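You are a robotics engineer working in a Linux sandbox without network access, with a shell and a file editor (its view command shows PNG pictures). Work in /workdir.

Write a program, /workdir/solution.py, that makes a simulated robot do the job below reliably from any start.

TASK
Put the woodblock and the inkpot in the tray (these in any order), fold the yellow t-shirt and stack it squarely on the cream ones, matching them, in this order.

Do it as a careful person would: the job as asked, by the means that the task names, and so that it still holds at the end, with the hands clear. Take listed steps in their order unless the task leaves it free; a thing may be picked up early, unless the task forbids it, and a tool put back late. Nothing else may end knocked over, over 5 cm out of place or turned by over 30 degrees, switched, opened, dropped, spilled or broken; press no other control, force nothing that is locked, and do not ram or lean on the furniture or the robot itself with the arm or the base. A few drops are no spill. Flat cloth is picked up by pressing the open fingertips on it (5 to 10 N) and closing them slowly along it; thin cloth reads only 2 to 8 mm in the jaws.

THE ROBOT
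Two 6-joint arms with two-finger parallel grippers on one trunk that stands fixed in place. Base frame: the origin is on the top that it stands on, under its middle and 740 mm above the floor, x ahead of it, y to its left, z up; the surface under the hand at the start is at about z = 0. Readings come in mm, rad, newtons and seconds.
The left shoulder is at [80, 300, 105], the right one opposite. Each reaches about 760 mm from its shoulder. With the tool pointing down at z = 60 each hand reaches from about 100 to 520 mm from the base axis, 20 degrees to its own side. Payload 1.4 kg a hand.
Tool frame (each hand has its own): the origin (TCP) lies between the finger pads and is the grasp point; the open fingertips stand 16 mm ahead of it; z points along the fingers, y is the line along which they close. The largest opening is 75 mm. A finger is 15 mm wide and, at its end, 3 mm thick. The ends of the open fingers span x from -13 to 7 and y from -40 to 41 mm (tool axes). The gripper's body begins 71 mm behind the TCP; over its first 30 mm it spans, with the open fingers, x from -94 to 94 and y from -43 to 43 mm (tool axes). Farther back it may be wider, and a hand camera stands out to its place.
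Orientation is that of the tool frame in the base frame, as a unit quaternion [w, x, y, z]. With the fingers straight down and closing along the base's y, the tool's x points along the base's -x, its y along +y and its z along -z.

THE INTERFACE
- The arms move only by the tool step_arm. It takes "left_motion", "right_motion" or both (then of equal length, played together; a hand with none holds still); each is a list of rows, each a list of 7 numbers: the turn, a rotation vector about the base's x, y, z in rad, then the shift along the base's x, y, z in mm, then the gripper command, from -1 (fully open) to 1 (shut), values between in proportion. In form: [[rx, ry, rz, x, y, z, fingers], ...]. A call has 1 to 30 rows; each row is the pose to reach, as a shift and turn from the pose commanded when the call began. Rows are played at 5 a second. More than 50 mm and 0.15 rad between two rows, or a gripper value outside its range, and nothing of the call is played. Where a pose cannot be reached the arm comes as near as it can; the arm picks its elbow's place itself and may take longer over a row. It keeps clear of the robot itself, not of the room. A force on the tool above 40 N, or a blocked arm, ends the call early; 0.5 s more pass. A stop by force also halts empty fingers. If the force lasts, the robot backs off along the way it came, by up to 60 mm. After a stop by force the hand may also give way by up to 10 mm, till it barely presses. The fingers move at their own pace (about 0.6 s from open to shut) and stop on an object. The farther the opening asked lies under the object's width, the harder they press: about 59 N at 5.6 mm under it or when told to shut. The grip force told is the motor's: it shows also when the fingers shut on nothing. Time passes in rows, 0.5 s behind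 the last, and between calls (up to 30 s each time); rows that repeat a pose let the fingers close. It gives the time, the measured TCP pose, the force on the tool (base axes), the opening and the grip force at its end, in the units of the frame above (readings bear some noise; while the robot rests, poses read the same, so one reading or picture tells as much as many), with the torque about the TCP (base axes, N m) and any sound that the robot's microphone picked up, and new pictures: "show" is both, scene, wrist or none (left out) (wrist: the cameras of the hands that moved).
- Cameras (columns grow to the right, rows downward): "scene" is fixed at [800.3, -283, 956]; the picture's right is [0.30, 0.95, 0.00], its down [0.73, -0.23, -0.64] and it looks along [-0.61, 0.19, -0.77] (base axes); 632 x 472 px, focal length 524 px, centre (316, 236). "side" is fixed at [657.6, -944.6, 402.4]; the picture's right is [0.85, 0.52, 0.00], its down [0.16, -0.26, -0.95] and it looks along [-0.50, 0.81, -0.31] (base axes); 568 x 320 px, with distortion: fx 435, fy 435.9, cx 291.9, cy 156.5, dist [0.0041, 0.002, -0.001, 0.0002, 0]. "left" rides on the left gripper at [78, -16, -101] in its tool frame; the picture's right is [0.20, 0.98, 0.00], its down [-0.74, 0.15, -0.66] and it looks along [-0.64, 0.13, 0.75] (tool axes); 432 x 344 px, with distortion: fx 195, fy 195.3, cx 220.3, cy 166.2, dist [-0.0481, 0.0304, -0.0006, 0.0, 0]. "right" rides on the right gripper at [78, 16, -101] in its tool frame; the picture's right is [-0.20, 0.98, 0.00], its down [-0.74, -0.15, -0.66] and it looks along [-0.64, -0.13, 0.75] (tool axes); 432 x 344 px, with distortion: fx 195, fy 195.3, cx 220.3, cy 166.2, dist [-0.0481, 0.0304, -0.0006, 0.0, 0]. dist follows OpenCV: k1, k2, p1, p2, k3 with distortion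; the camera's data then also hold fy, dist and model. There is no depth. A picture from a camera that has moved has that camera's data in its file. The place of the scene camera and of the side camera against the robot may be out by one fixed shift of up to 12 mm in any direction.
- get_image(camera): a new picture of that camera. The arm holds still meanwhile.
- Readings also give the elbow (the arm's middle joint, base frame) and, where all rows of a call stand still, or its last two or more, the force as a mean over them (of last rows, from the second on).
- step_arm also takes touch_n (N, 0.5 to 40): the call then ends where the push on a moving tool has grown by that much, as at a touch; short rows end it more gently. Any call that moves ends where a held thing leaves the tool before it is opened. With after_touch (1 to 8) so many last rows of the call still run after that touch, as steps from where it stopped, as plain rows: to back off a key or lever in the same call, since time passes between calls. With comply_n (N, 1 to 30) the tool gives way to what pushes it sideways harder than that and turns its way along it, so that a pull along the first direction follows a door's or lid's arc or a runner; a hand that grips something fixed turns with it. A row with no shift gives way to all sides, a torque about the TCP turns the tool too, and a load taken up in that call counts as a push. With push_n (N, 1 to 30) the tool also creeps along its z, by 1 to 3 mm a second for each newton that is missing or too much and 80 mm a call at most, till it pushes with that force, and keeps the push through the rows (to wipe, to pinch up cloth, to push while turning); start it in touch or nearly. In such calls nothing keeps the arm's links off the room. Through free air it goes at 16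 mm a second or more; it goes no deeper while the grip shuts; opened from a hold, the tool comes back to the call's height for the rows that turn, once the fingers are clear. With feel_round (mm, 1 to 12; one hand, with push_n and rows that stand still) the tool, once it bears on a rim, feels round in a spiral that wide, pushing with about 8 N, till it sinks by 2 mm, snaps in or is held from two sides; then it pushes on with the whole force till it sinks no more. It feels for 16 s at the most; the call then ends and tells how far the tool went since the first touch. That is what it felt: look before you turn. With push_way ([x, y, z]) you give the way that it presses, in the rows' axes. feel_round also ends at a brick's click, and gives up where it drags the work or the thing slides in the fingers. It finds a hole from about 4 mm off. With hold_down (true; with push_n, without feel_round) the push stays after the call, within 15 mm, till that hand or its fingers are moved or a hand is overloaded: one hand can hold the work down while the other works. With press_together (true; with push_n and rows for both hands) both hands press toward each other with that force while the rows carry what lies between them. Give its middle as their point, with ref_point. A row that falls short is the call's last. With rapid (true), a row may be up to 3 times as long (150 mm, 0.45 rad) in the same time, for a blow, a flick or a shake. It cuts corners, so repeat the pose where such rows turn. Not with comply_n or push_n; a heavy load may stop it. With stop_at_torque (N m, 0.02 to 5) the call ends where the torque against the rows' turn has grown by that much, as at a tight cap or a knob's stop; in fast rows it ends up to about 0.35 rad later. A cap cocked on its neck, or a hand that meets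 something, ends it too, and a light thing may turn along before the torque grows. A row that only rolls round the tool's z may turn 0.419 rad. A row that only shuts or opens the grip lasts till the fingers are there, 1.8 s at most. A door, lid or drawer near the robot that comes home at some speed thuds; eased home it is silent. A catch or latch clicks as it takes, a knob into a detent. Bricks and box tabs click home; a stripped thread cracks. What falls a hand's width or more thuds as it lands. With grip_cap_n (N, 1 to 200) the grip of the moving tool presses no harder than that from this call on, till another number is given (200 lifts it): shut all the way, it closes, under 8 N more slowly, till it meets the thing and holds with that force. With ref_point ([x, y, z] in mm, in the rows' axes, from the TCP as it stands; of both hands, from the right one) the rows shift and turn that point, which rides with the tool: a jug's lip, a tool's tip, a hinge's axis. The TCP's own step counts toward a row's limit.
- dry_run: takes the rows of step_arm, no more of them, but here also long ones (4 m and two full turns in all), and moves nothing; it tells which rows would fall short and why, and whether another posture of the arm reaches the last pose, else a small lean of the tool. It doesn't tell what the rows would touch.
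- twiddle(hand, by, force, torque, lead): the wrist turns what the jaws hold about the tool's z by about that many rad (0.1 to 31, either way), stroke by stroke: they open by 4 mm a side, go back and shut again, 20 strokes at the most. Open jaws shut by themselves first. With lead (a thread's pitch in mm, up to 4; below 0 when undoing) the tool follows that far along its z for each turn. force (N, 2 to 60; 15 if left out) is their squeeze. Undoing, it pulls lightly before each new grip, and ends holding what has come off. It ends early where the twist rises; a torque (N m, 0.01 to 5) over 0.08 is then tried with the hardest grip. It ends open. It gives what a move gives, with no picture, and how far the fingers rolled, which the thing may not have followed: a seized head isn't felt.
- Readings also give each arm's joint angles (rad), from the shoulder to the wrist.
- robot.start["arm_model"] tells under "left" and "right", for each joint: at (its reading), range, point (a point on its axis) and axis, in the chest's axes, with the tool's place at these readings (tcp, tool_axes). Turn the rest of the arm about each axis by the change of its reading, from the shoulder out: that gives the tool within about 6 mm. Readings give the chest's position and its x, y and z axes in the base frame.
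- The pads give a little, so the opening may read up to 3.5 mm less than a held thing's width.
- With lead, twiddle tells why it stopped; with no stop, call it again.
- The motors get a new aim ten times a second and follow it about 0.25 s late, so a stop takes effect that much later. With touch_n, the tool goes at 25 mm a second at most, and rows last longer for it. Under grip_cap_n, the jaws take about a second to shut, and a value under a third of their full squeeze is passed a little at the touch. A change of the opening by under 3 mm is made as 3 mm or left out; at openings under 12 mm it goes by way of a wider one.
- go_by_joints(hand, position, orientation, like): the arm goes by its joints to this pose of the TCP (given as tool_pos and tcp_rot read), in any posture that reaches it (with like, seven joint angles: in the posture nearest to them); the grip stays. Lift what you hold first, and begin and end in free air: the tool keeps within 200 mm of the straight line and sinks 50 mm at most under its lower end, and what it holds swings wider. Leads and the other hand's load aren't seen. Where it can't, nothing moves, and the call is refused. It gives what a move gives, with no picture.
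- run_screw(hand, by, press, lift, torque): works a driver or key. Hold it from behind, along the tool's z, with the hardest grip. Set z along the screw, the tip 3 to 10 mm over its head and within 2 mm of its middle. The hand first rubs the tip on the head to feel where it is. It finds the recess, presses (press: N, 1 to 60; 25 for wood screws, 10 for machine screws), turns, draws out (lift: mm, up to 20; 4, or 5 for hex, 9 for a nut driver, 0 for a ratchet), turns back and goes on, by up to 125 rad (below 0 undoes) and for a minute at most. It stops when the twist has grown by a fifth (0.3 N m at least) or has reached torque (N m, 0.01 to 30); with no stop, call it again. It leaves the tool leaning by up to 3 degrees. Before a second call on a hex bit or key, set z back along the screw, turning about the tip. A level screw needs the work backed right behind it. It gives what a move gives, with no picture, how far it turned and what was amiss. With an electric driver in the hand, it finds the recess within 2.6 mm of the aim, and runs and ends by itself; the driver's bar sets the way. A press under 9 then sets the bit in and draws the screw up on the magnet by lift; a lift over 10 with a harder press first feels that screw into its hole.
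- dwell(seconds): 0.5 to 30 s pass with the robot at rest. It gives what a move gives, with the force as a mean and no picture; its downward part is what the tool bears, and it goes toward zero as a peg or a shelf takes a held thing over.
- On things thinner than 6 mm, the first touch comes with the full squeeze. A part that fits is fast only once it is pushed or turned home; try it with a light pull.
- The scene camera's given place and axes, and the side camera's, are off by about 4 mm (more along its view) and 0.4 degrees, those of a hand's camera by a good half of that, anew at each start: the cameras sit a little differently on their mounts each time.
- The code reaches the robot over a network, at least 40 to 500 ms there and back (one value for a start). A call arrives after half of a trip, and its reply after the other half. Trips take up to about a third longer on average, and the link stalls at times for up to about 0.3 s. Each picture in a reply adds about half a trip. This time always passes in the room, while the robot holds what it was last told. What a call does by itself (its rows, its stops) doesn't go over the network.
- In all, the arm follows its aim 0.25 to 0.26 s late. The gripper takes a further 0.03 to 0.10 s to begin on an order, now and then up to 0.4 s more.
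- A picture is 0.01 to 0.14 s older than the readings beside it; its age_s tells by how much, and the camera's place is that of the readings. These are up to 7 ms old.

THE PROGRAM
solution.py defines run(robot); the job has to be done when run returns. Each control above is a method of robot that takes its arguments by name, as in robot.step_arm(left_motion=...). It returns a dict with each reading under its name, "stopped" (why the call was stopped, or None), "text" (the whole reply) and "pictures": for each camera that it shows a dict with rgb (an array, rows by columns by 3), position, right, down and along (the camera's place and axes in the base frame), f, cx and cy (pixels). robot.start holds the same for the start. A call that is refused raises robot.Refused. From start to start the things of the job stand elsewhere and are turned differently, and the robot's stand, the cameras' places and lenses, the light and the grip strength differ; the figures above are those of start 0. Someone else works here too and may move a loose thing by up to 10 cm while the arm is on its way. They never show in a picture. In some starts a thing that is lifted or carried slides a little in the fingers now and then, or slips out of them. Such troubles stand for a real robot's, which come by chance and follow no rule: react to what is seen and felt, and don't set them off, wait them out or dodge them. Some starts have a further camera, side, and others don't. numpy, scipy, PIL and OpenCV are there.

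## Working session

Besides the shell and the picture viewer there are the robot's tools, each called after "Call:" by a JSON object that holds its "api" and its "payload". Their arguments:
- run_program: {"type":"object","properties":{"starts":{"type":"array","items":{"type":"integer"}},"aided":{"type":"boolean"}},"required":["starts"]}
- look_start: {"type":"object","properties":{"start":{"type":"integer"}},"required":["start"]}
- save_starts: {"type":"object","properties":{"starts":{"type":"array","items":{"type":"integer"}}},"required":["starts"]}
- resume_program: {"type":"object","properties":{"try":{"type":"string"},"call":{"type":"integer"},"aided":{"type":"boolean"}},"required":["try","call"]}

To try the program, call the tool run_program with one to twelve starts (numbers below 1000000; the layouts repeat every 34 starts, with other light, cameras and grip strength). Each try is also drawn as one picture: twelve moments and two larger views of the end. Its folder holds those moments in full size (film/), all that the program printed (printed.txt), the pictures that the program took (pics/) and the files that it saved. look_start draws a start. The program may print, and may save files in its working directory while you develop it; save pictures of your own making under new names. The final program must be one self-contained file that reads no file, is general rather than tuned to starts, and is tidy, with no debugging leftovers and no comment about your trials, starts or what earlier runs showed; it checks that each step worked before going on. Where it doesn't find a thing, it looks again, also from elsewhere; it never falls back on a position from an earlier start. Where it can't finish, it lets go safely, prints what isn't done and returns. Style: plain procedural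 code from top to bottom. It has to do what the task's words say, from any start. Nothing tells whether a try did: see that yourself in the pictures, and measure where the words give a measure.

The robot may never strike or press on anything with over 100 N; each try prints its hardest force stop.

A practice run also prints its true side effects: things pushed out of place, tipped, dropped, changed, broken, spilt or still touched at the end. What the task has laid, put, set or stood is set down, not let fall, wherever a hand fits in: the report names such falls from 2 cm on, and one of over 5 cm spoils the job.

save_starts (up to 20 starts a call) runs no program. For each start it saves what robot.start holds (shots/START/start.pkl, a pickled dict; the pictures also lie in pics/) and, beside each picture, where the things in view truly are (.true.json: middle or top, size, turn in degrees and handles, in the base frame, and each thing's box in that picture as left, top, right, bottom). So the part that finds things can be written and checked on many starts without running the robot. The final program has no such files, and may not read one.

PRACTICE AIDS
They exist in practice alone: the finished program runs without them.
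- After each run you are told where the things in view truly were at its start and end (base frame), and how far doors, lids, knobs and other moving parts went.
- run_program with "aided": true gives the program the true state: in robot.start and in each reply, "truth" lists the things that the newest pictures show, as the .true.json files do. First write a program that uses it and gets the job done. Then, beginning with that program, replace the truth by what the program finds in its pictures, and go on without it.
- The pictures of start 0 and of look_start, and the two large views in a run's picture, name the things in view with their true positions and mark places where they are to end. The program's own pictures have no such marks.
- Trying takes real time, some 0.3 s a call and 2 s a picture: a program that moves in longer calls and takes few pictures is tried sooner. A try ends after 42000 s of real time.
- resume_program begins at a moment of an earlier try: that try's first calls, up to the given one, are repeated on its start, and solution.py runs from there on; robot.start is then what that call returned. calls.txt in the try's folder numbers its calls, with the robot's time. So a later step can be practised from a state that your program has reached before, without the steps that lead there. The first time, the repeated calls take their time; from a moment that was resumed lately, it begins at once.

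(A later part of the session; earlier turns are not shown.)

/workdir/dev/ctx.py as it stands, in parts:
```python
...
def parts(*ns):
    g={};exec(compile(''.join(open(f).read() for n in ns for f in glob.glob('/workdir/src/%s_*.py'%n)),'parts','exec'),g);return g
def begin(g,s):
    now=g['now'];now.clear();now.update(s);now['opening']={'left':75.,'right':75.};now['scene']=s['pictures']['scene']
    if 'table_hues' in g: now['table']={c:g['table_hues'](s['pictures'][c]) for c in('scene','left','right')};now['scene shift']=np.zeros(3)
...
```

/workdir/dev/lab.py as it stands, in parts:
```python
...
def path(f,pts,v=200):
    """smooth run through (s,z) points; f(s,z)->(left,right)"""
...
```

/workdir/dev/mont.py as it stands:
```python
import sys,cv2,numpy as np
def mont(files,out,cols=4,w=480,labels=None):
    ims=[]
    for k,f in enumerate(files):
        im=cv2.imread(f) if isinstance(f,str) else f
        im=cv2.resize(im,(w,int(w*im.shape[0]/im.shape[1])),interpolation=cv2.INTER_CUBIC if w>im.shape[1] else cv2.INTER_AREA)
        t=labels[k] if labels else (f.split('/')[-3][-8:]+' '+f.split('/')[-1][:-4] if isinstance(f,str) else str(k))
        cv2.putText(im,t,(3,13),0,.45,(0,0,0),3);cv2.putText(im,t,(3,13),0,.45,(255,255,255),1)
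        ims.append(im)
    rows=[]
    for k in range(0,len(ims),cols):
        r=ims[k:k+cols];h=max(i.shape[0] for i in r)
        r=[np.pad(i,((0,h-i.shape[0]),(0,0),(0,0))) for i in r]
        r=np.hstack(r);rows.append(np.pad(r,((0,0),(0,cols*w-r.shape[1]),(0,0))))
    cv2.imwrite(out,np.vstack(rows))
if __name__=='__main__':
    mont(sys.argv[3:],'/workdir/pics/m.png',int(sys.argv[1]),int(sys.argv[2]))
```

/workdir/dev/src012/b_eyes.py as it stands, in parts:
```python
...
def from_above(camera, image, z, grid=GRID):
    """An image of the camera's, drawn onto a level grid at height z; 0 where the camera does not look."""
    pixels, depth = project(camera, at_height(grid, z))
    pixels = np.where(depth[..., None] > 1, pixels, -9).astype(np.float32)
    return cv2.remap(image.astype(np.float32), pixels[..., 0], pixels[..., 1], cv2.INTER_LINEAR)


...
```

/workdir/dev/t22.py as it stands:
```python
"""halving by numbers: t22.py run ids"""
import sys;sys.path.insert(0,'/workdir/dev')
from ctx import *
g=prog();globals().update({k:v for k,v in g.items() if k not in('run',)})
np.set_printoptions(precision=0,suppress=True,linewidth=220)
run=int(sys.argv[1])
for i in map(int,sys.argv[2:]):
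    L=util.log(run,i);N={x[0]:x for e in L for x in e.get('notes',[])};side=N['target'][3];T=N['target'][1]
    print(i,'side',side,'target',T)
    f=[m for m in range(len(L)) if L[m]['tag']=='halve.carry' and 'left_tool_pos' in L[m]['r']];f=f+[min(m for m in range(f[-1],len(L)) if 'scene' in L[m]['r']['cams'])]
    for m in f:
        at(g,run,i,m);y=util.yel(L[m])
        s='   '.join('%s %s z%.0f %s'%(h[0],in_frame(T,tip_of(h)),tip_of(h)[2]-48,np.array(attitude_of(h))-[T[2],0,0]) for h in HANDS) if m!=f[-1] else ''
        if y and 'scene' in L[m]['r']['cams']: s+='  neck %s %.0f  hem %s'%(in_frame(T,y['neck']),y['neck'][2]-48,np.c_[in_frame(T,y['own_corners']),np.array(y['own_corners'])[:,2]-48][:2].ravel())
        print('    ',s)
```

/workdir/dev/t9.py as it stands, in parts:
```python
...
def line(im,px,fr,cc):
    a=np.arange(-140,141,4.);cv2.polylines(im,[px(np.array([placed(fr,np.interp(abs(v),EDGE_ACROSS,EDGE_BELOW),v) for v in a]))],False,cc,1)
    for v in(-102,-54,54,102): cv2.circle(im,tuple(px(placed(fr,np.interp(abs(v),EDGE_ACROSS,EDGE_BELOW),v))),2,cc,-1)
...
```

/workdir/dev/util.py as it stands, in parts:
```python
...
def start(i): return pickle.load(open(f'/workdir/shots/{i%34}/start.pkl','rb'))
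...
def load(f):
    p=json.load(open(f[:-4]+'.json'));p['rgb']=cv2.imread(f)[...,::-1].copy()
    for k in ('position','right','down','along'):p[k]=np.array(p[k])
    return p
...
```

View /workdir/pics/m.png

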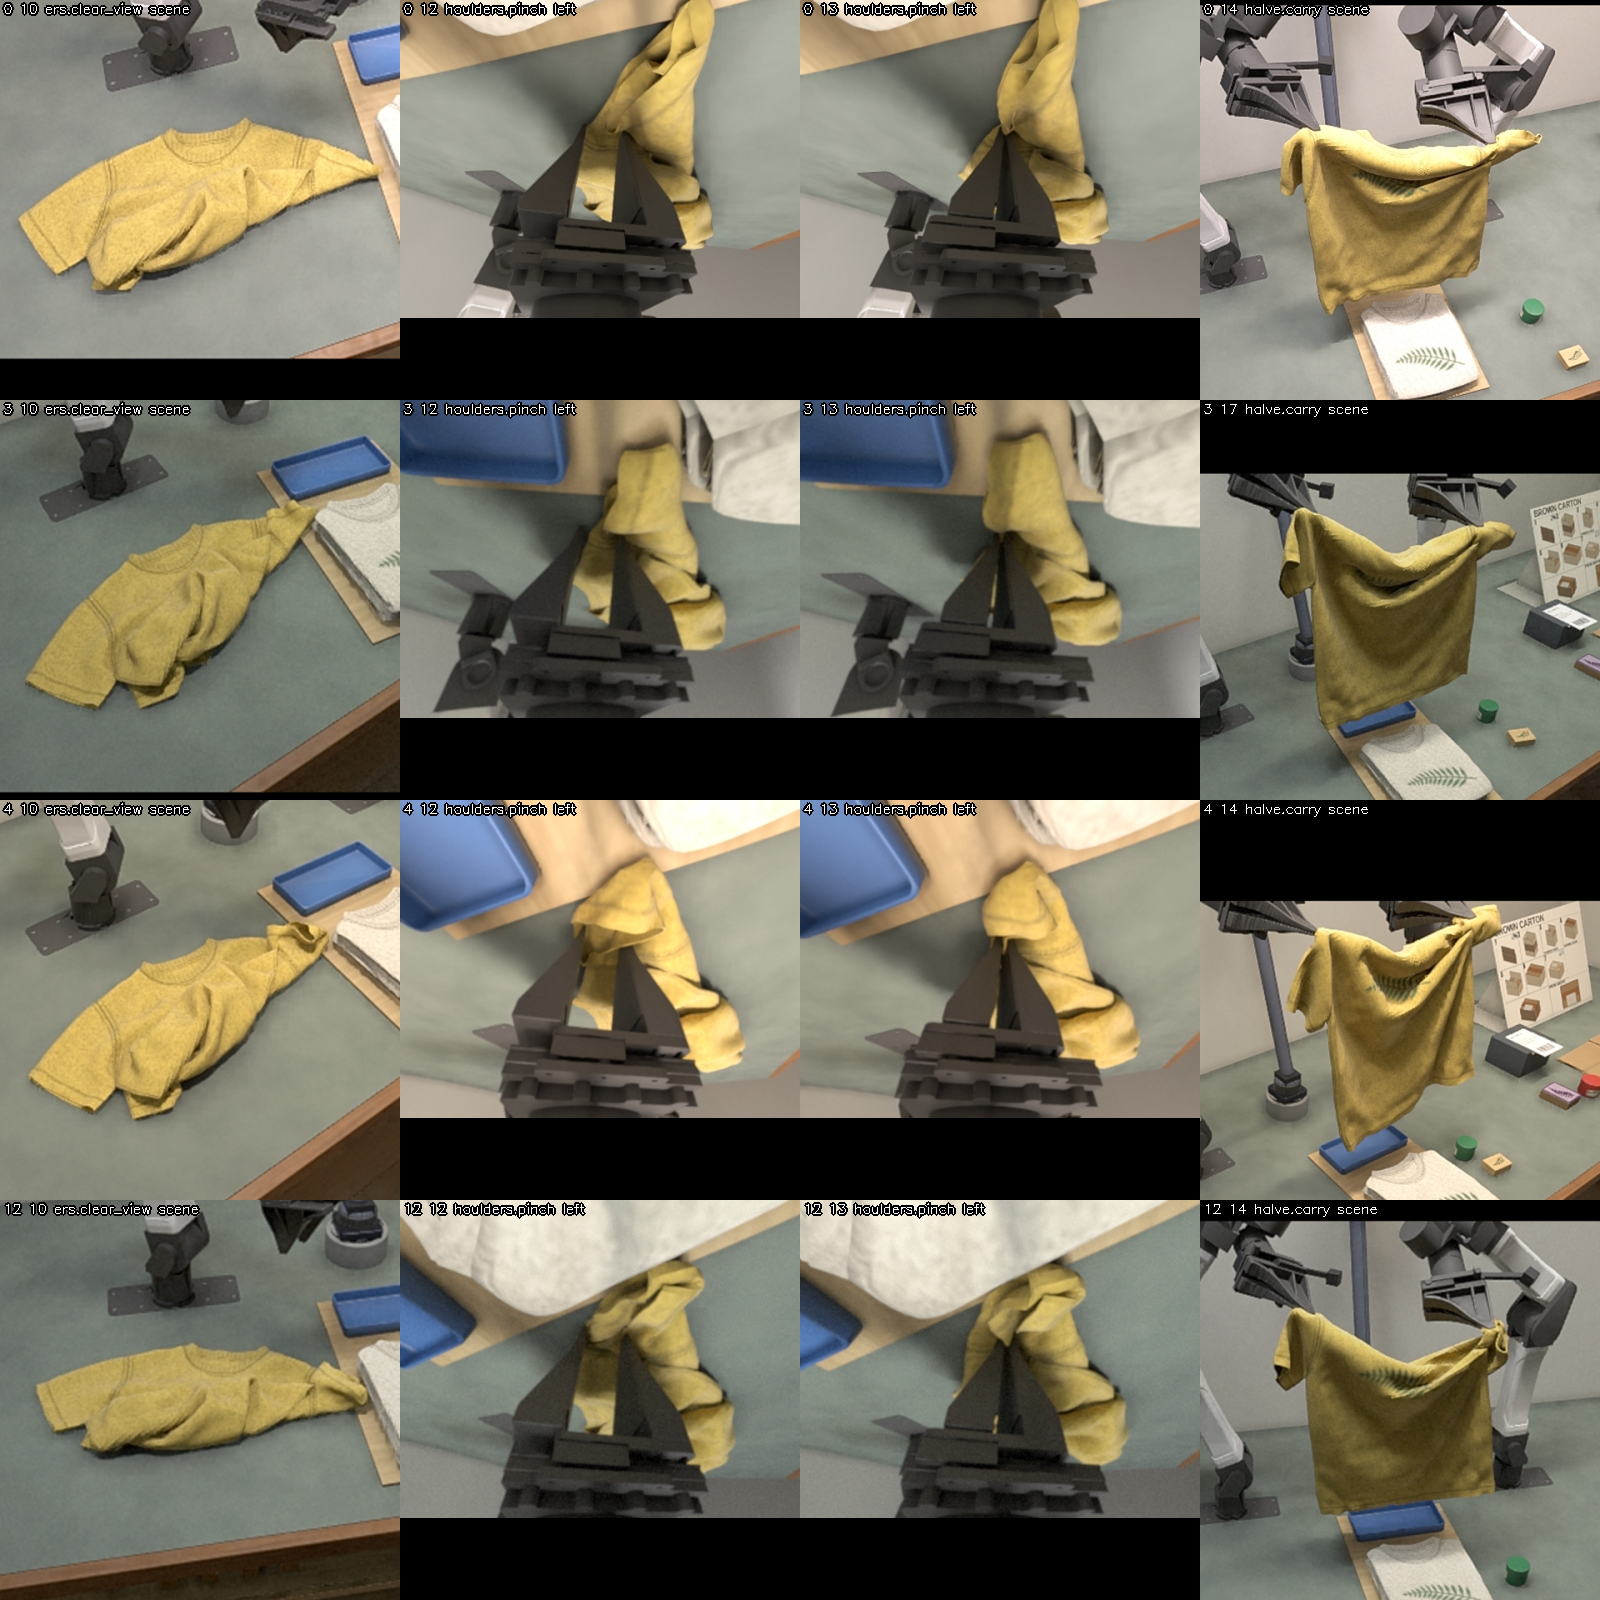

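```bash
cd /workdir; C=4 W=400 python3 dev/t18.py 14 take_shoulders.clear_view:scene:0:520,take_shoulders.pinch:left:0,take_shoulders.pinch:left:1,halve.carry:scene:0:640 2 6 7 14; cp pics/m.png pics/m1.png;  C=4 W=400 python3 dev/t18.py 14 take_shoulders.clear_view:scene:0:520,take_shoulders.pinch:left:0,take_shoulders.pinch:left:1,halve.carry:scene:0:640 16 17 22 25
```

```text
(no output)
```

View /workdir/pics/m1.png

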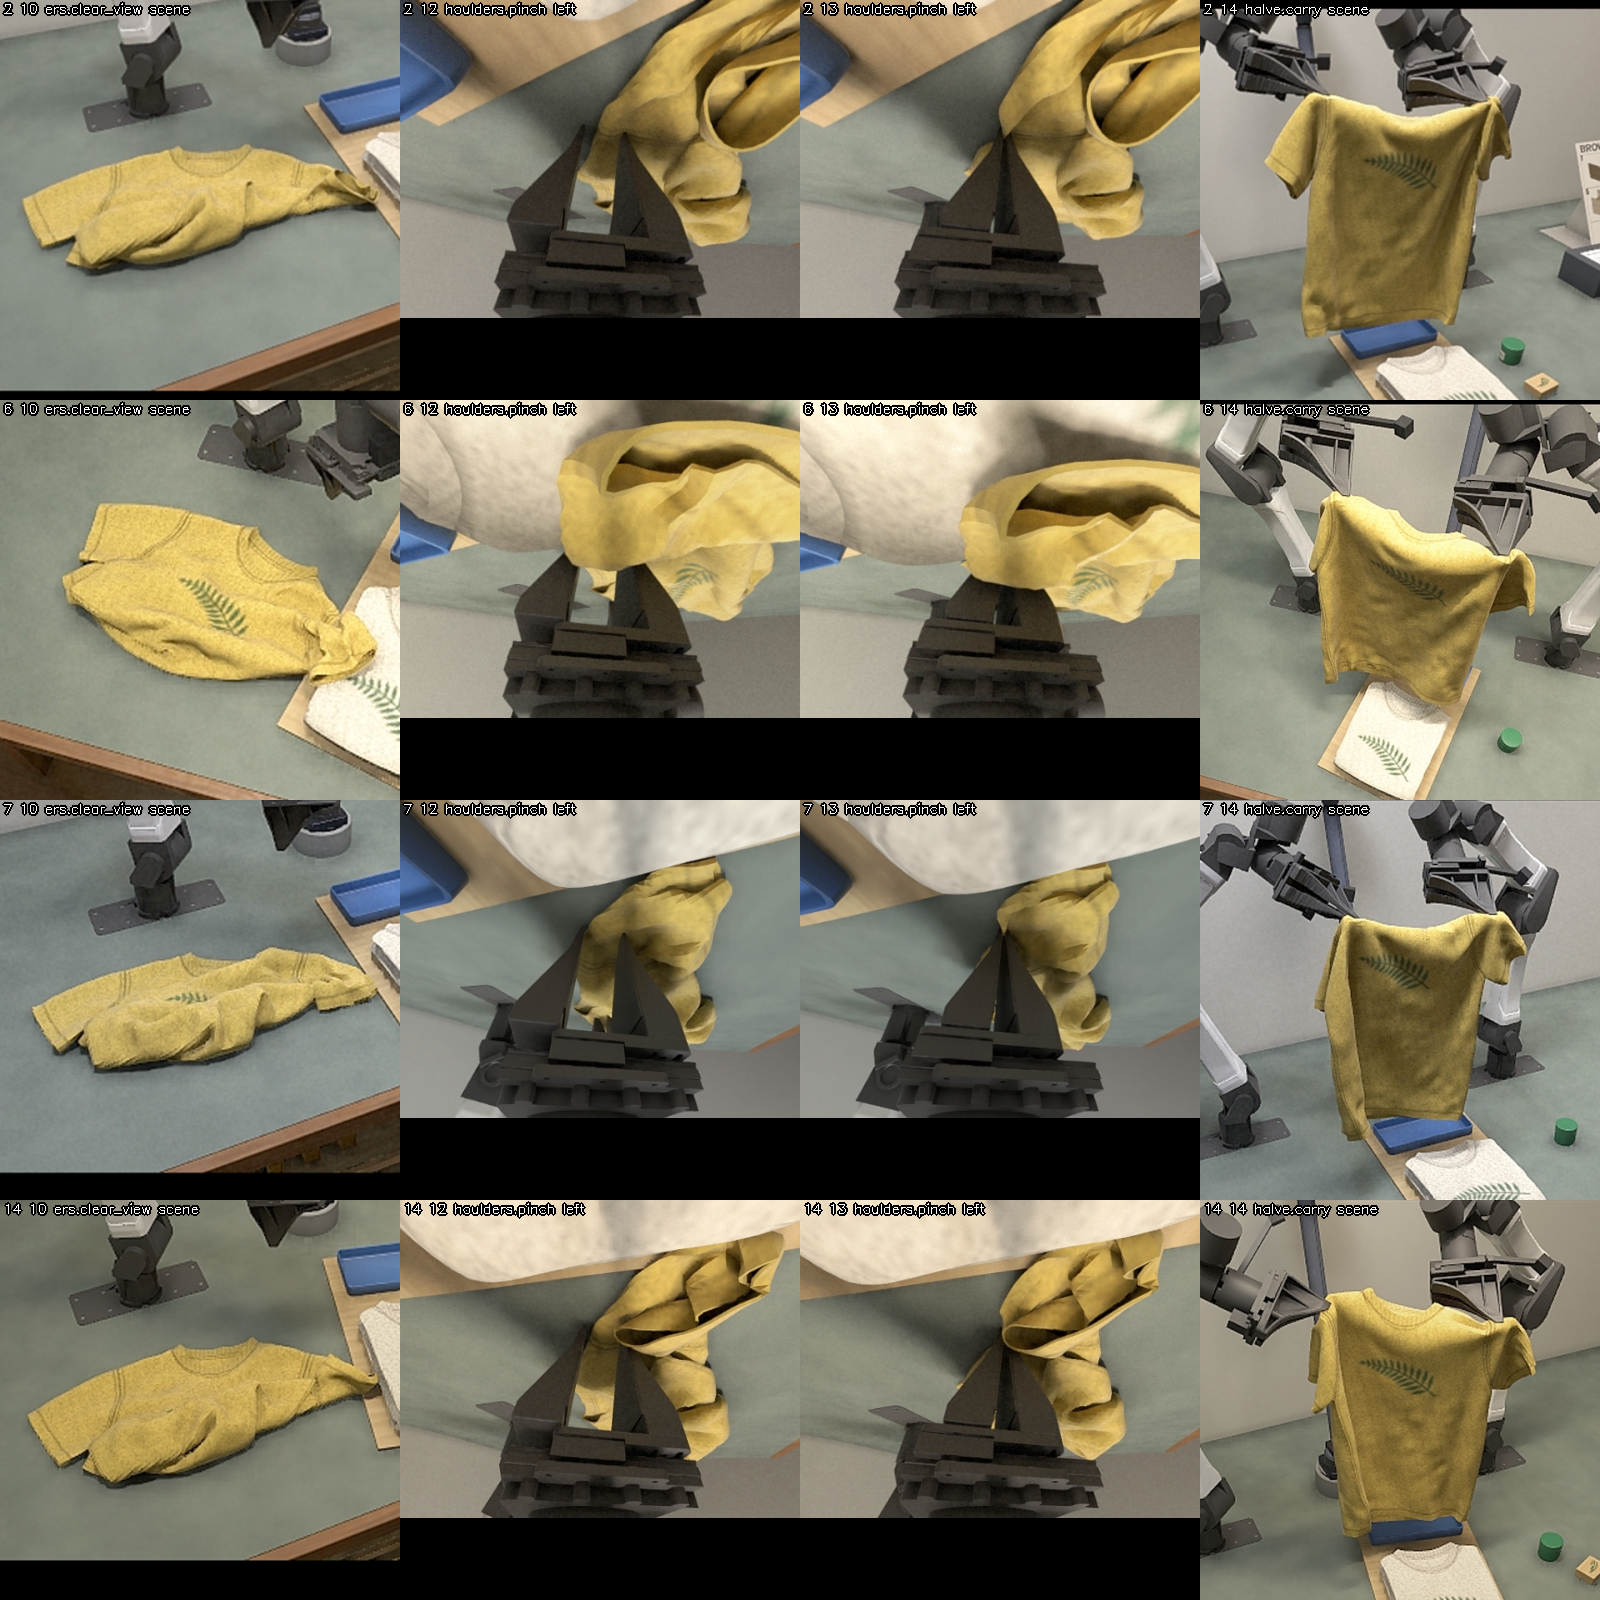

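View /workdir/pics/m.png

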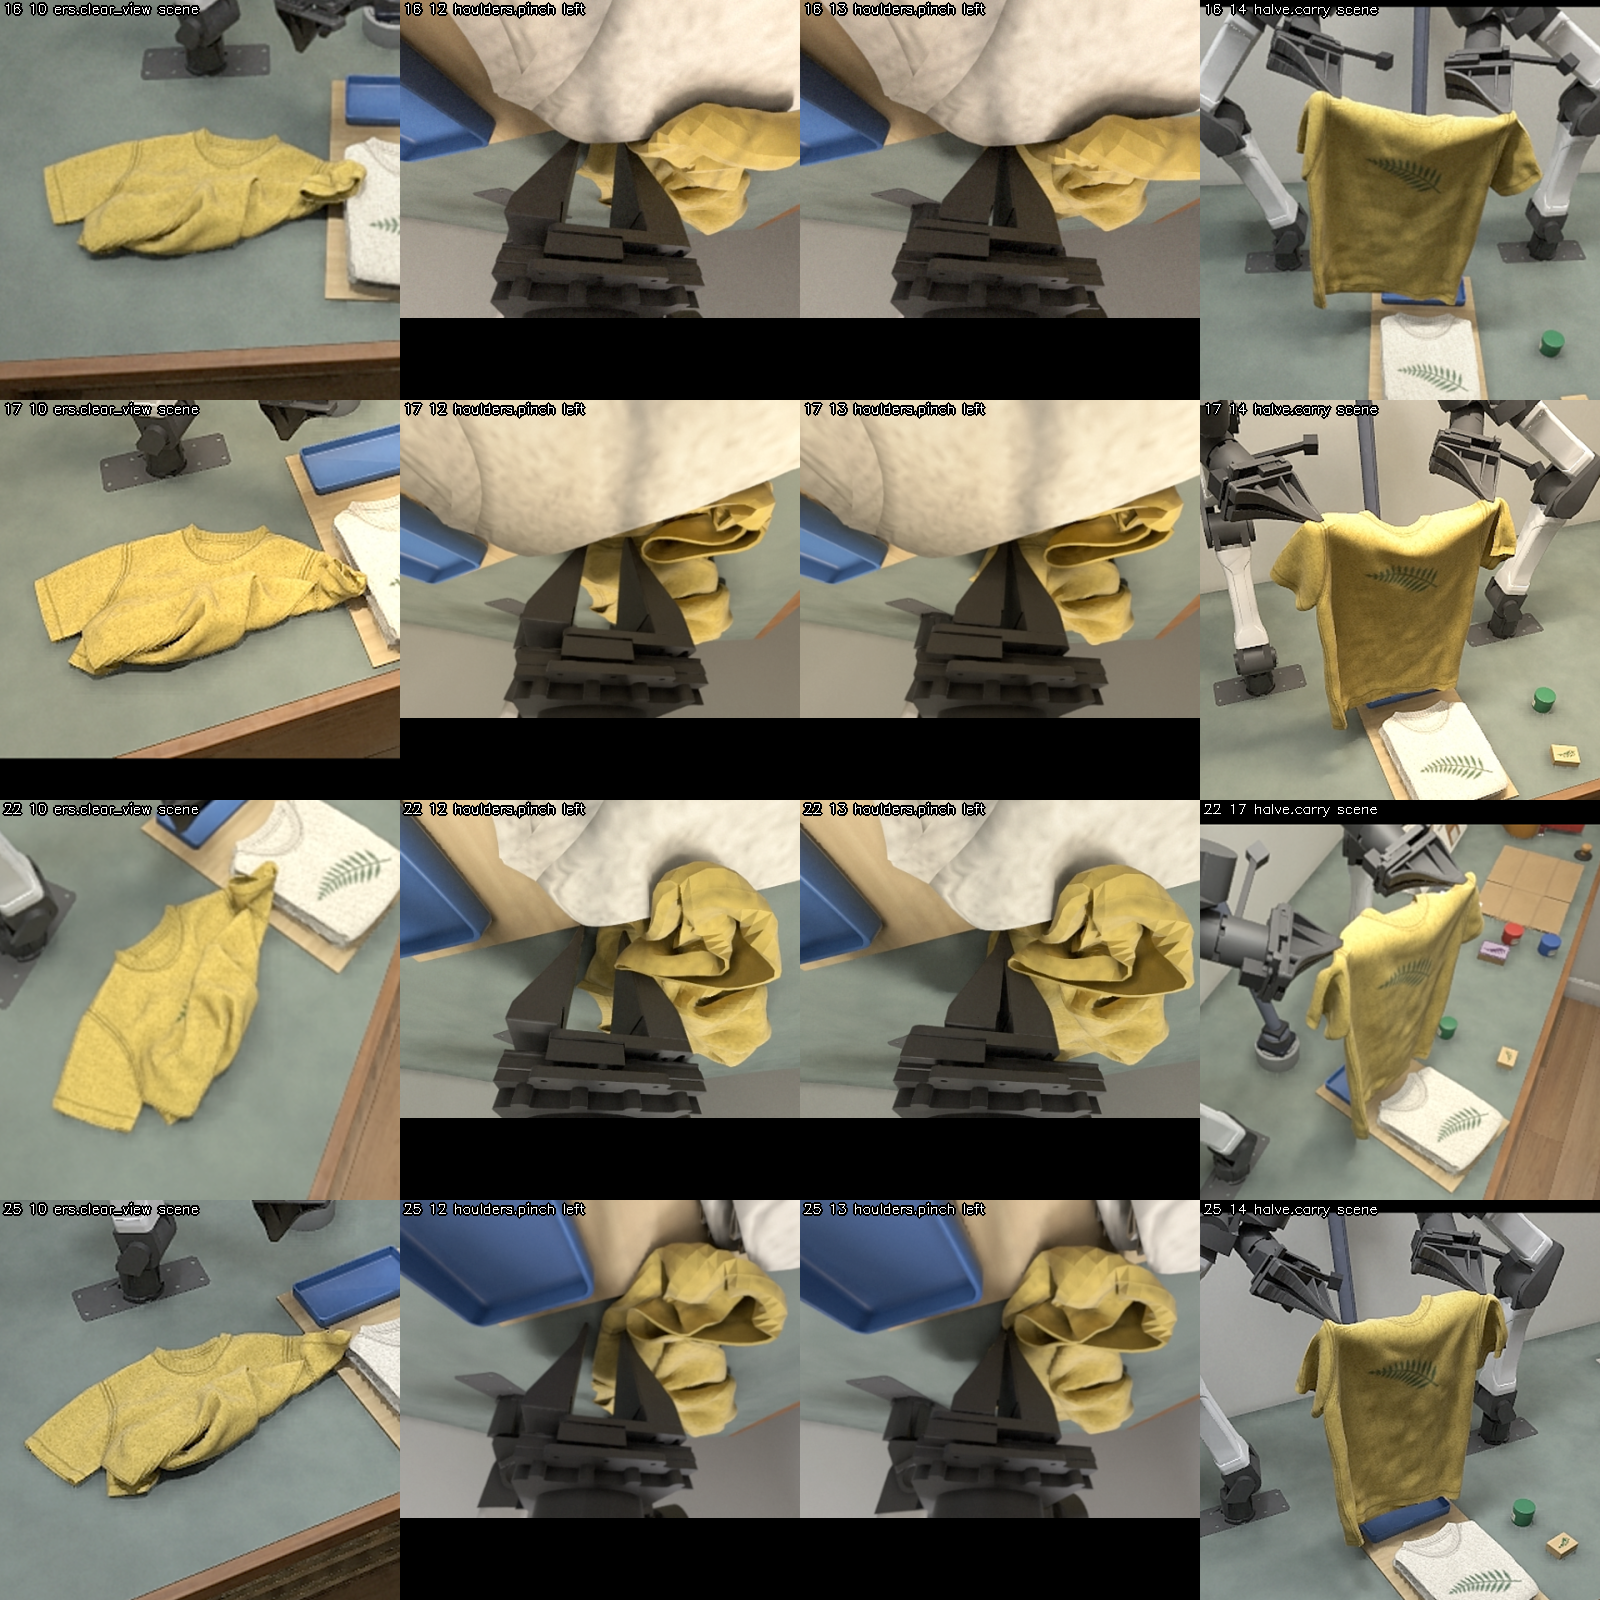

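```bash
cd /workdir; python3 dev/t22.py 14 2 6 14 16 17 22 25; grep -n "SHOULDERS, INSET" dev/src0*/e_shirt.py; sed -n '/^def halve(/,/^def take_side/p' dev/src012/e_shirt.py
```

```text
2 side 1 target [278.  -7.   1.]
     l [  9. 121.] z432 [-108.  -10.   73.]   r [ -41. -119.] z445 [-63.  19.  74.]  neck [-45.   9.] 395  hem [   6. -169.   78.   50.   92.   59.]
     l [266. 123.] z187 [-108.  -10.   41.]   r [ 253. -123.] z184 [-63.  21.  35.]  neck [235.   5.] 137  hem [  60. -122.  -46.   66.  109.    1.]
     l [ 66. 124.] z28 [-109.   -0.    1.]   r [  65. -120.] z24 [-63.   0.   0.]
     l [ 45. 121.] z8 [-109.    0.   -0.]   r [  46. -122.] z8 [-63.  -0.  -0.]
       neck [17.  4.] 1  hem [  58. -123.  -46.   73.  108.    1.]
6 side 1 target [224. -37. -12.]
     l [ 44. 122.] z439 [-108.  -25.   74.]   r [  35. -117.] z444 [-52.  15.  73.]  neck [  2. -10.] 400  hem [121. -95.  85.  38. 128.  79.]
     l [261. 123.] z192 [-106.  -10.   40.]   r [ 254. -124.] z192 [-53.  21.  26.]  neck [221.  -8.] 153  hem [118. -93. -46.  59. 123.   4.]
     l [ 65. 119.] z27 [-108.   -0.   -0.]   r [  63. -119.] z26 [-52.   0.   0.]
     l [ 45. 118.] z10 [-108.    0.    1.]   r [  40. -120.] z8 [-52.   0.   0.]
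       neck [46.  3.] 8  hem [117. -93. -46.  60. 119.   1.]
14 side 1 target [244.  20. -13.]
     l [  4. 123.] z431 [-107.  -10.   68.]   r [ -38. -126.] z439 [-56. -40.  48.]  neck [-64. -10.] 435  hem [ 45. -74.  79.  24. 102.  52.]
     l [266. 124.] z183 [-106.  -10.   40.]   r [ 248. -118.] z189 [-57.  15.  31.]  neck [222.  -6.] 133  hem [ 134. -110.  -46.   39.  116.    1.]
     l [ 68. 124.] z26 [-107.   -0.    0.]   r [  67. -121.] z26 [-56.  -0.   0.]
     l [ 46. 124.] z12 [-107.   -0.    0.]   r [  44. -126.] z7 [-57.  -0.  -0.]
       neck [ 23. -13.] 1  hem [ 134. -108.  -46.   38.  115.    1.]
16 side 1 target [239. -52.  -3.]
     l [ 45. 129.] z426 [-108.  -10.   74.]   r [  17. -123.] z448 [-60.  36.  76.]  neck [  1. -10.] 405  hem [  97. -157.   92.   52.   91.   52.]
     l [263. 133.] z188 [-107.   -5.   41.]   r [ 252. -137.] z179 [-55.  21.  29.]  neck [222.  -9.] 175  hem [  87. -140.  -46.   63.  118.    1.]
     l [ 67. 132.] z23 [-109.   -0.   -0.]   r [  66. -132.] z25 [-58.   0.   0.]
     l [ 46. 129.] z13 [-108.    0.    1.]   r [  44. -131.] z8 [-58.   0.   0.]
       neck [16. -9.] 4  hem [  84. -139.  -46.   45.  113.    4.]
17 side 1 target [232. -49.   3.]
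     l [ 13. 133.] z422 [-108.   14.   75.]   r [  13. -139.] z436 [-59.  10.  68.]  neck [-36.  -9.] 391  hem [  76. -134.   75.   34.  113.   51.]
     l [267. 140.] z181 [-107.   -5.   35.]   r [ 249. -132.] z181 [-57.  20.  31.]  neck [221.   4.] 140  hem [  84. -128.  -46.   41.  137.    1.]
     l [ 67. 138.] z28 [-108.    0.    1.]   r [  70. -140.] z25 [-58.  -0.  -0.]
     l [ 53. 137.] z11 [-108.    0.    1.]   r [  50. -135.] z9 [-58.  -0.   0.]
       neck [27.  6.] 4  hem [  84. -127.  -47.   41.  137.    1.]
22 side 1 target [252. -28. -14.]
     l [ 37. 123.] z425 [-109.  -15.   67.]   r [ -10. -119.] z442 [-57.  -9.  68.]  neck [-24.   3.] 425  hem [  81. -143.   83.   45.  107.   57.]
     l [265. 121.] z189 [-108.  -10.   46.]   r [ 254. -121.] z185 [-60.  16.  31.]  neck [231.   3.] 151  hem [ 103. -130.  -46.   57.  123.    1.]
     l [ 65. 121.] z24 [-109.    5.   -0.]   r [  67. -122.] z27 [-59.  -0.   0.]
     l [ 47. 123.] z8 [-109.    5.   -0.]   r [  44. -120.] z8 [-59.  -0.  -0.]
       neck [13.  4.] 2  hem [ 103. -130.  -47.   55.  124.    1.]
25 side 1 target [273. -47.   7.]
     l [  8. 128.] z427 [-105.   14.   73.]   r [ -37. -122.] z440 [-55.  45.  64.]  neck [-52.  -6.] 407  hem [  58. -136.   79.   25.  105.   48.]
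     l [265. 124.] z180 [-105.   -5.   45.]   r [ 250. -125.] z185 [-56.  25.  36.]  neck [223. -11.] 155  hem [ 113. -115.  -46.   51.  116.    2.]
     l [ 65. 125.] z29 [-105.    5.    1.]   r [  66. -126.] z27 [-55.   0.  -0.]
     l [ 45. 123.] z11 [-105.    5.    1.]   r [  44. -126.] z7 [-55.   0.  -0.]
       neck [ 15. -12.] 0  hem [ 113. -115.  -46.   54.  118.    1.]
dev/src011/e_shirt.py:6:SHOULDERS, INSET, FOLD_LINE = {"left": 114.0, "right": -128.0}, 5.0, 95.0
dev/src012/e_shirt.py:6:SHOULDERS, INSET, FOLD_LINE = {"left": 114.0, "right": -128.0}, 5.0, 95.0
def halve(target, side):
    """Hangs the shirt from its shoulders and lays it down with its collar at target, its lower half under its chest."""
    line = tip_of("left") - tip_of("right")
    places = {hand: shoulder_point((0, 0, 0), across)[0] for hand, across in SHOULDERS.items()}
    between = places["left"] - places["right"]
    taut = (np.linalg.norm(line[:2]) - np.linalg.norm(between)) / 2 + 2
    ways = {}
    for hand, outward in zip(HANDS, (1, -1)):
        below, across = places[hand] + [0, outward * taut]
        yaw = here(hand)[3] + target[2] + heading_of(between) - heading_of(line)
        # The hem touches down later where it hangs beside the pile, so that hand stays behind the other.
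        late = 24 * (side * outward < 0)
        # The hem is dragged a little as it touches down, so that it trails flat behind.
        first = max(-5 - late, reach(target - [0, 0, 90], hand, -across, 210))
        path = ((first, 490 - below), (first, 430 - below), (max(78 - late, first + 45), 394 - below), (190 - late, 322 - below),
                (LENGTH + 38 - late / 2, 223 - below), (LENGTH + 28 - late / 2, 217 - below), (below + 18, 28), (below, 8))
        path = [(*placed(target, along, across), PILE_TOP + height, yaw) for along, height in path]
        ways[hand] = [tip_of(hand) + [0, 0, 90], (370, tip_of(hand)[1], 440), (340, path[0][1], path[0][2])] + path
    leans = best_grips({hand: grip_options(hand, ways[hand][-2][:3], [(ways[hand][-2][3], 0)]) for hand in HANDS})[2]
    carry({hand: ways[hand][:4] for hand in HANDS}, 300, wait=3, show="scene")
    carry({hand: ways[hand][4:8] for hand in HANDS}, SPEED, wait=1, show="scene")
    carry({hand: ways[hand][8:10] for hand in HANDS}, SPEED, leans=leans)
    carry({hand: ways[hand][10:] for hand in HANDS}, 100, leans=leans)
    heading = heading_of(tip_of("left") - tip_of("right")) - heading_of(between)
    collar = np.mean([placed((*tip_of(hand)[:2], heading), *-places[hand]) for hand in HANDS], 0)
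    now["collar"] = np.array([*collar, heading]), PILE_TOP
    let_go(HANDS, 34)


def take_side(side):
```

```bash
cd /workdir; cat dev/fin.py dev/piles.py | cut -c1-400; python3 dev/fin.py 12 207 210 221 226 204 215
```

```text
"""fin.py run ids(:k): scene crop, side crop, two wrist views of the finished stack"""
import sys;sys.path.insert(0,'/workdir/dev')
from ctx import *
run=int(sys.argv[1]);ims=[];labs=[]
for spec in sys.argv[2:]:
    i,k=map(int,(spec+':0').split(':')[:2]);L=util.log(run,i);P=[*util.things(i)['cream1']['centre'][:2],55]
    ends=[n for n,e in enumerate(L) if any(x[0]=='end' for x in e.get('notes',[]))];n=ends[k]
    sc=max(m for m in range(n+1) if 'scene' in L[m]['r']['cams']);ims.append(util.crop(pic(run,i,L,sc,'scene'),P,360,400));labs.append('%d'%i)
    if 'side' in L[n]['r']['cams']: ims.append(util.crop(pic(run,i,L,n,'side'),P,360,400))
    else: ims.append(np.zeros((400,400,3),np.uint8))
    labs.append('')
    for m in [m for m in range(n+1,len(L)) if 'left' in L[m]['r']['cams']][:2]:
        ims.append(pic(run,i,L,m,'left')['rgb'][...,::-1].copy());labs.append(L[m]['tag'])
mont(ims,'/workdir/pics/m.png',4,400,labs)
PILES=[(359,42),(431,231),(401,40),(430,-12),(412,34),(415,97),(362,-27),(394,28),(453,308),(339,78),(421,364),(409,147),(366,27),(382,62),(368,34),(388,93),(370,-19),(353,-2),(373,79),(410,190),(364,-21),(342,5),(389,-15),(433,110),(404,100),(398,7),(387,58),(371,-3),(378,4),(463,376),(370,-3),(356,91),(407,36),(402,20)]
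def truepile(): b=TRUTH['cream1'];return np.array([*b['centre'][:2],b['yaw']%180-90])
def layout(): c=TRUTH['cream1']['centre'] if 'cream1' in TRUTH else (0,0);return int(np.argmin([np.hypot(*np.subtract(p,c[:2])) for p in PILES]))
def report(t):
    y=TRUTH['yellow t-shirt'];c=in_frame(truepile(),y['corners']);note(t,c.min(0),c.max(0),in_frame(truepile(),y['neck']),y['top_z']-48)
def views(pile):
    move({'right':swing('right',(300,-330,170),0,50)},600)
    for a,b in((40,-40),(-70,40)):
        p=placed(pile,a,b);move({'left':swing('left',(*p,170),0,75)},500,show='wrist')
```

View /workdir/pics/m.png

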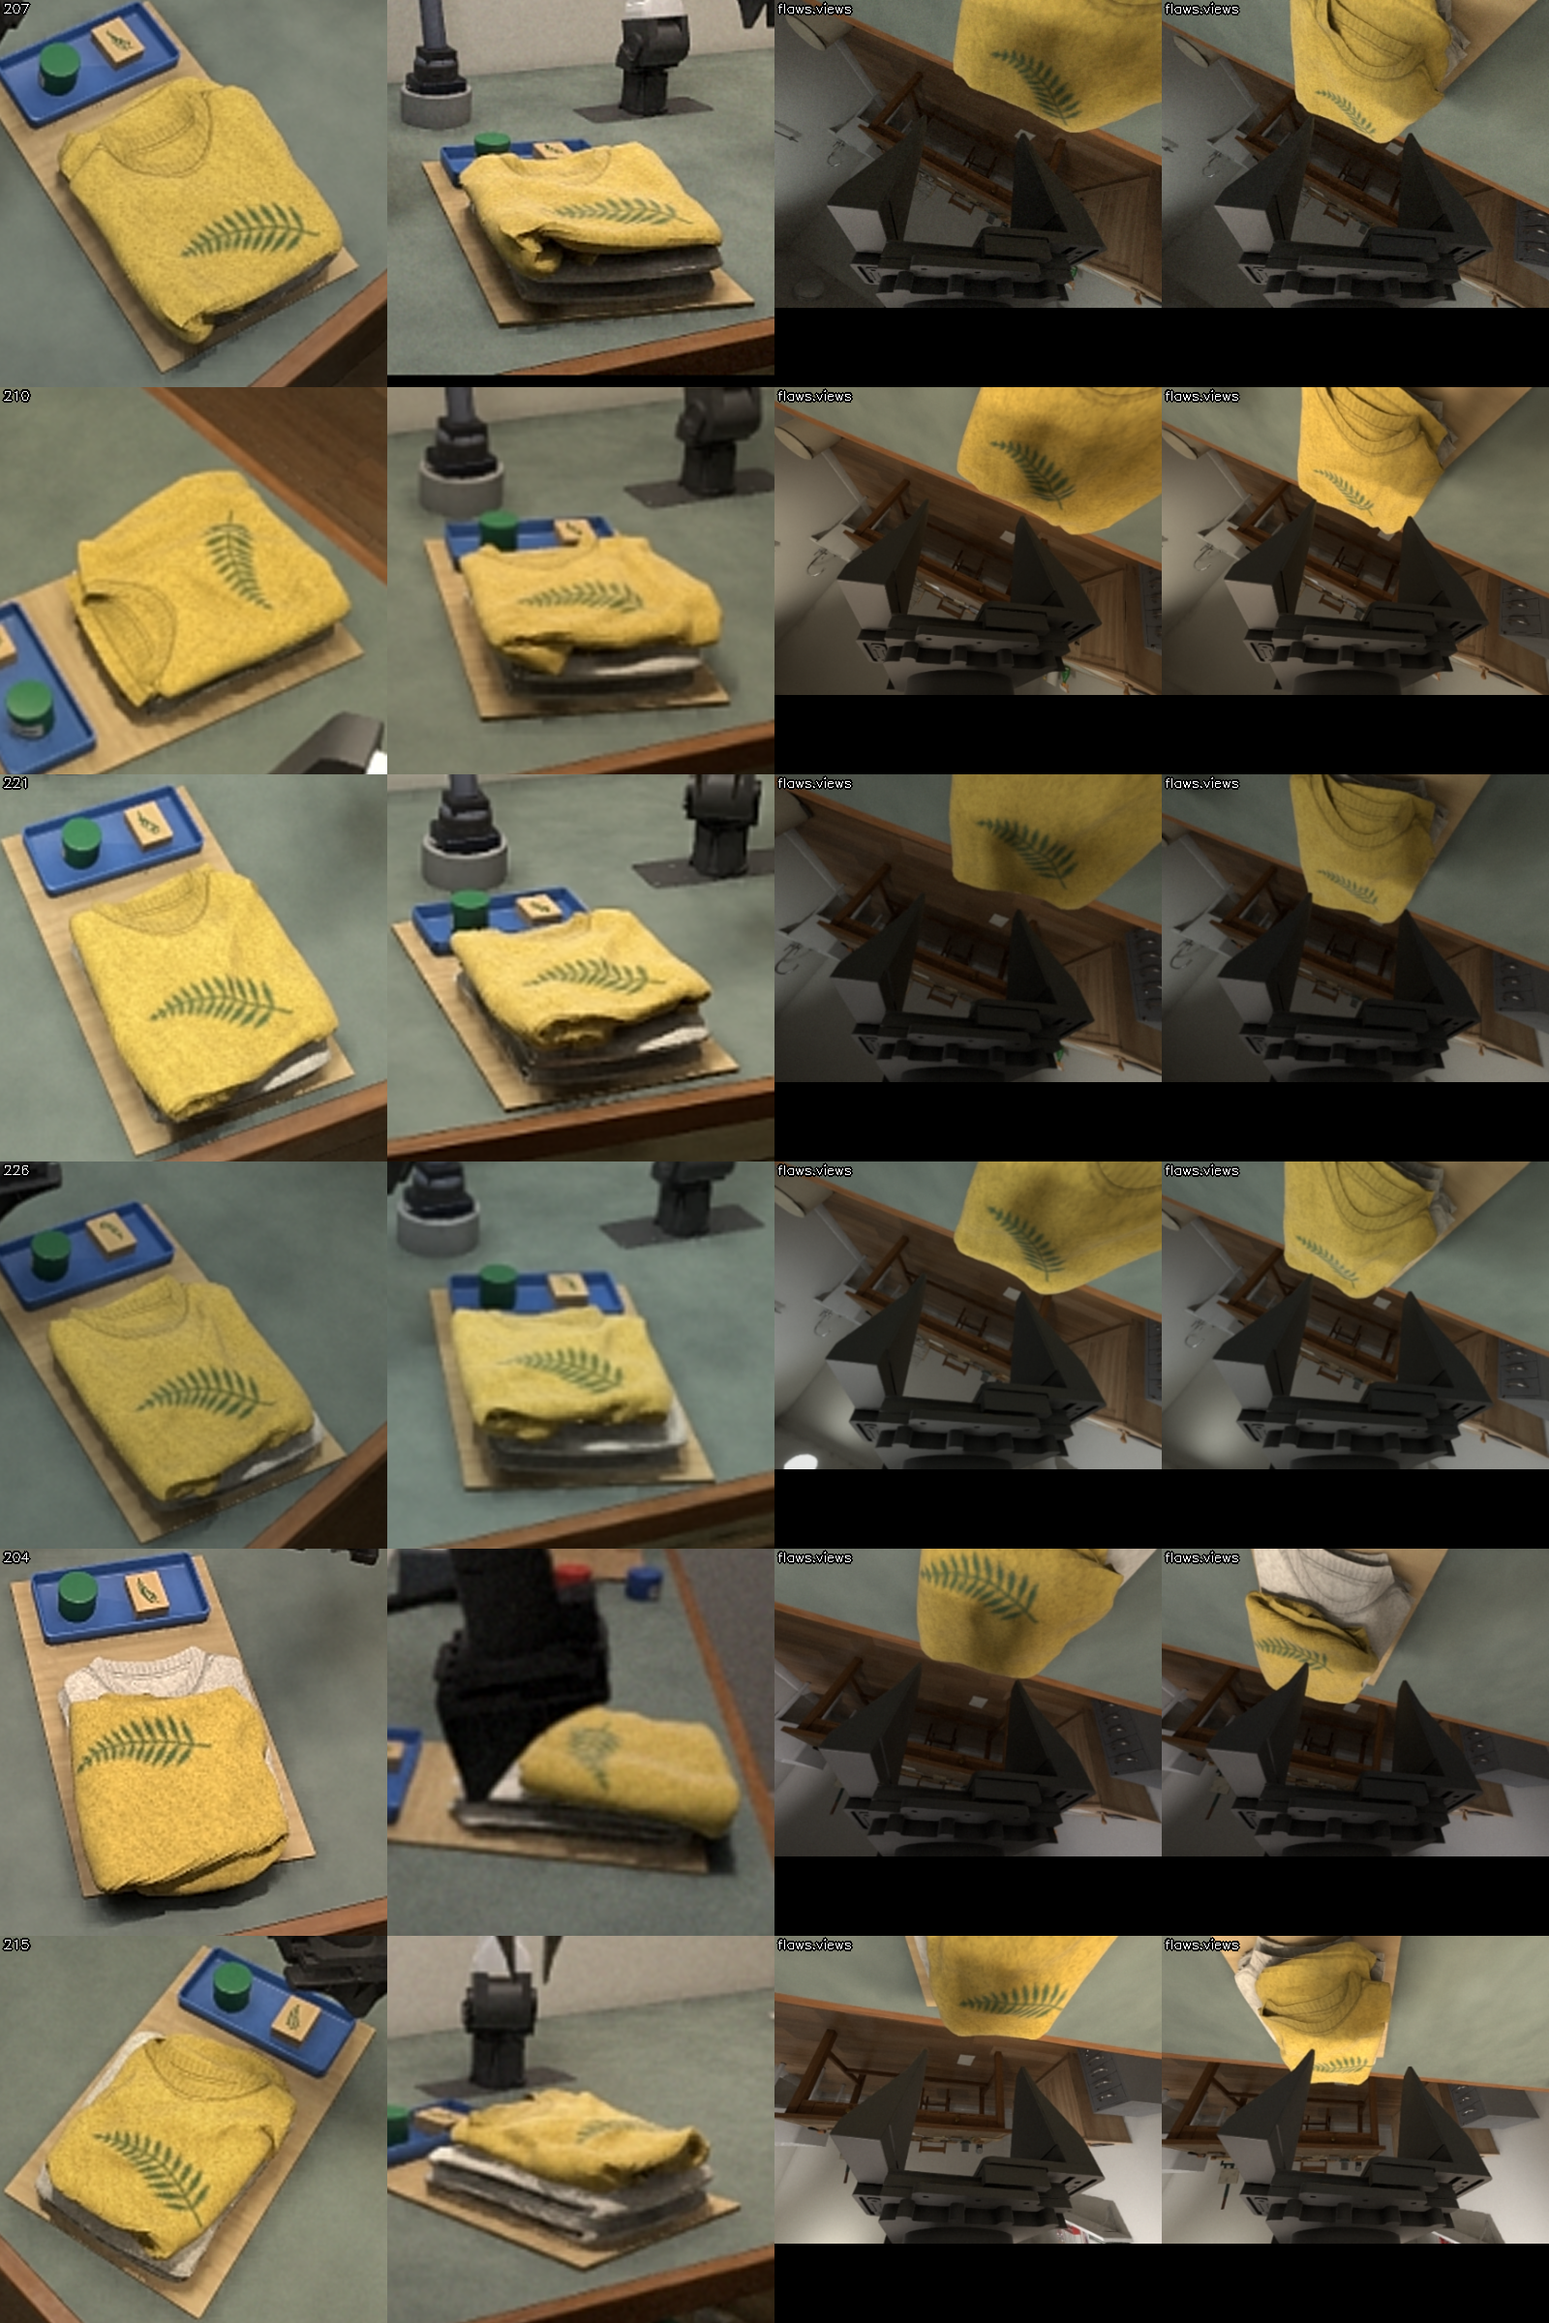

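```bash
cd /workdir; cat > dev/t24.py <<'E'
import sys,pickle;sys.path.insert(0,'/workdir/dev')
from ctx import *
g=parts('a','b');globals().update({k:v for k,v in g.items() if k[0]!='_'});ims=[];labs=[]
for i in map(int,sys.argv[1:]):
    s=pickle.load(open(f'/workdir/shots/{i}/start.pkl','rb'));c=s['pictures']['scene']
    G=np.stack(np.meshgrid(np.arange(-100,700,2.),np.arange(-800,800,2.),indexing='ij'),-1)
    im=from_above(c,c['rgb'][...,::-1],0,G).astype(np.uint8)
    for y in range(-700,800,100): cv2.line(im,((y+800)//2,0),((y+800)//2,400),(255,255,255) if y else (0,0,255),1);cv2.putText(im,str(y),((y+800)//2,395),0,.35,(0,255,255))
    for x in range(0,700,100): cv2.line(im,(0,(x+100)//2),(800,(x+100)//2),(200,200,200),1)
    ims.append(im)
cv2.imwrite('/workdir/pics/m.png',np.vstack([np.hstack(ims[k:k+2]) for k in range(0,len(ims),2)]))
E
python3 dev/t24.py 1 8 10 29 19 11
```

```text
(no output)
```

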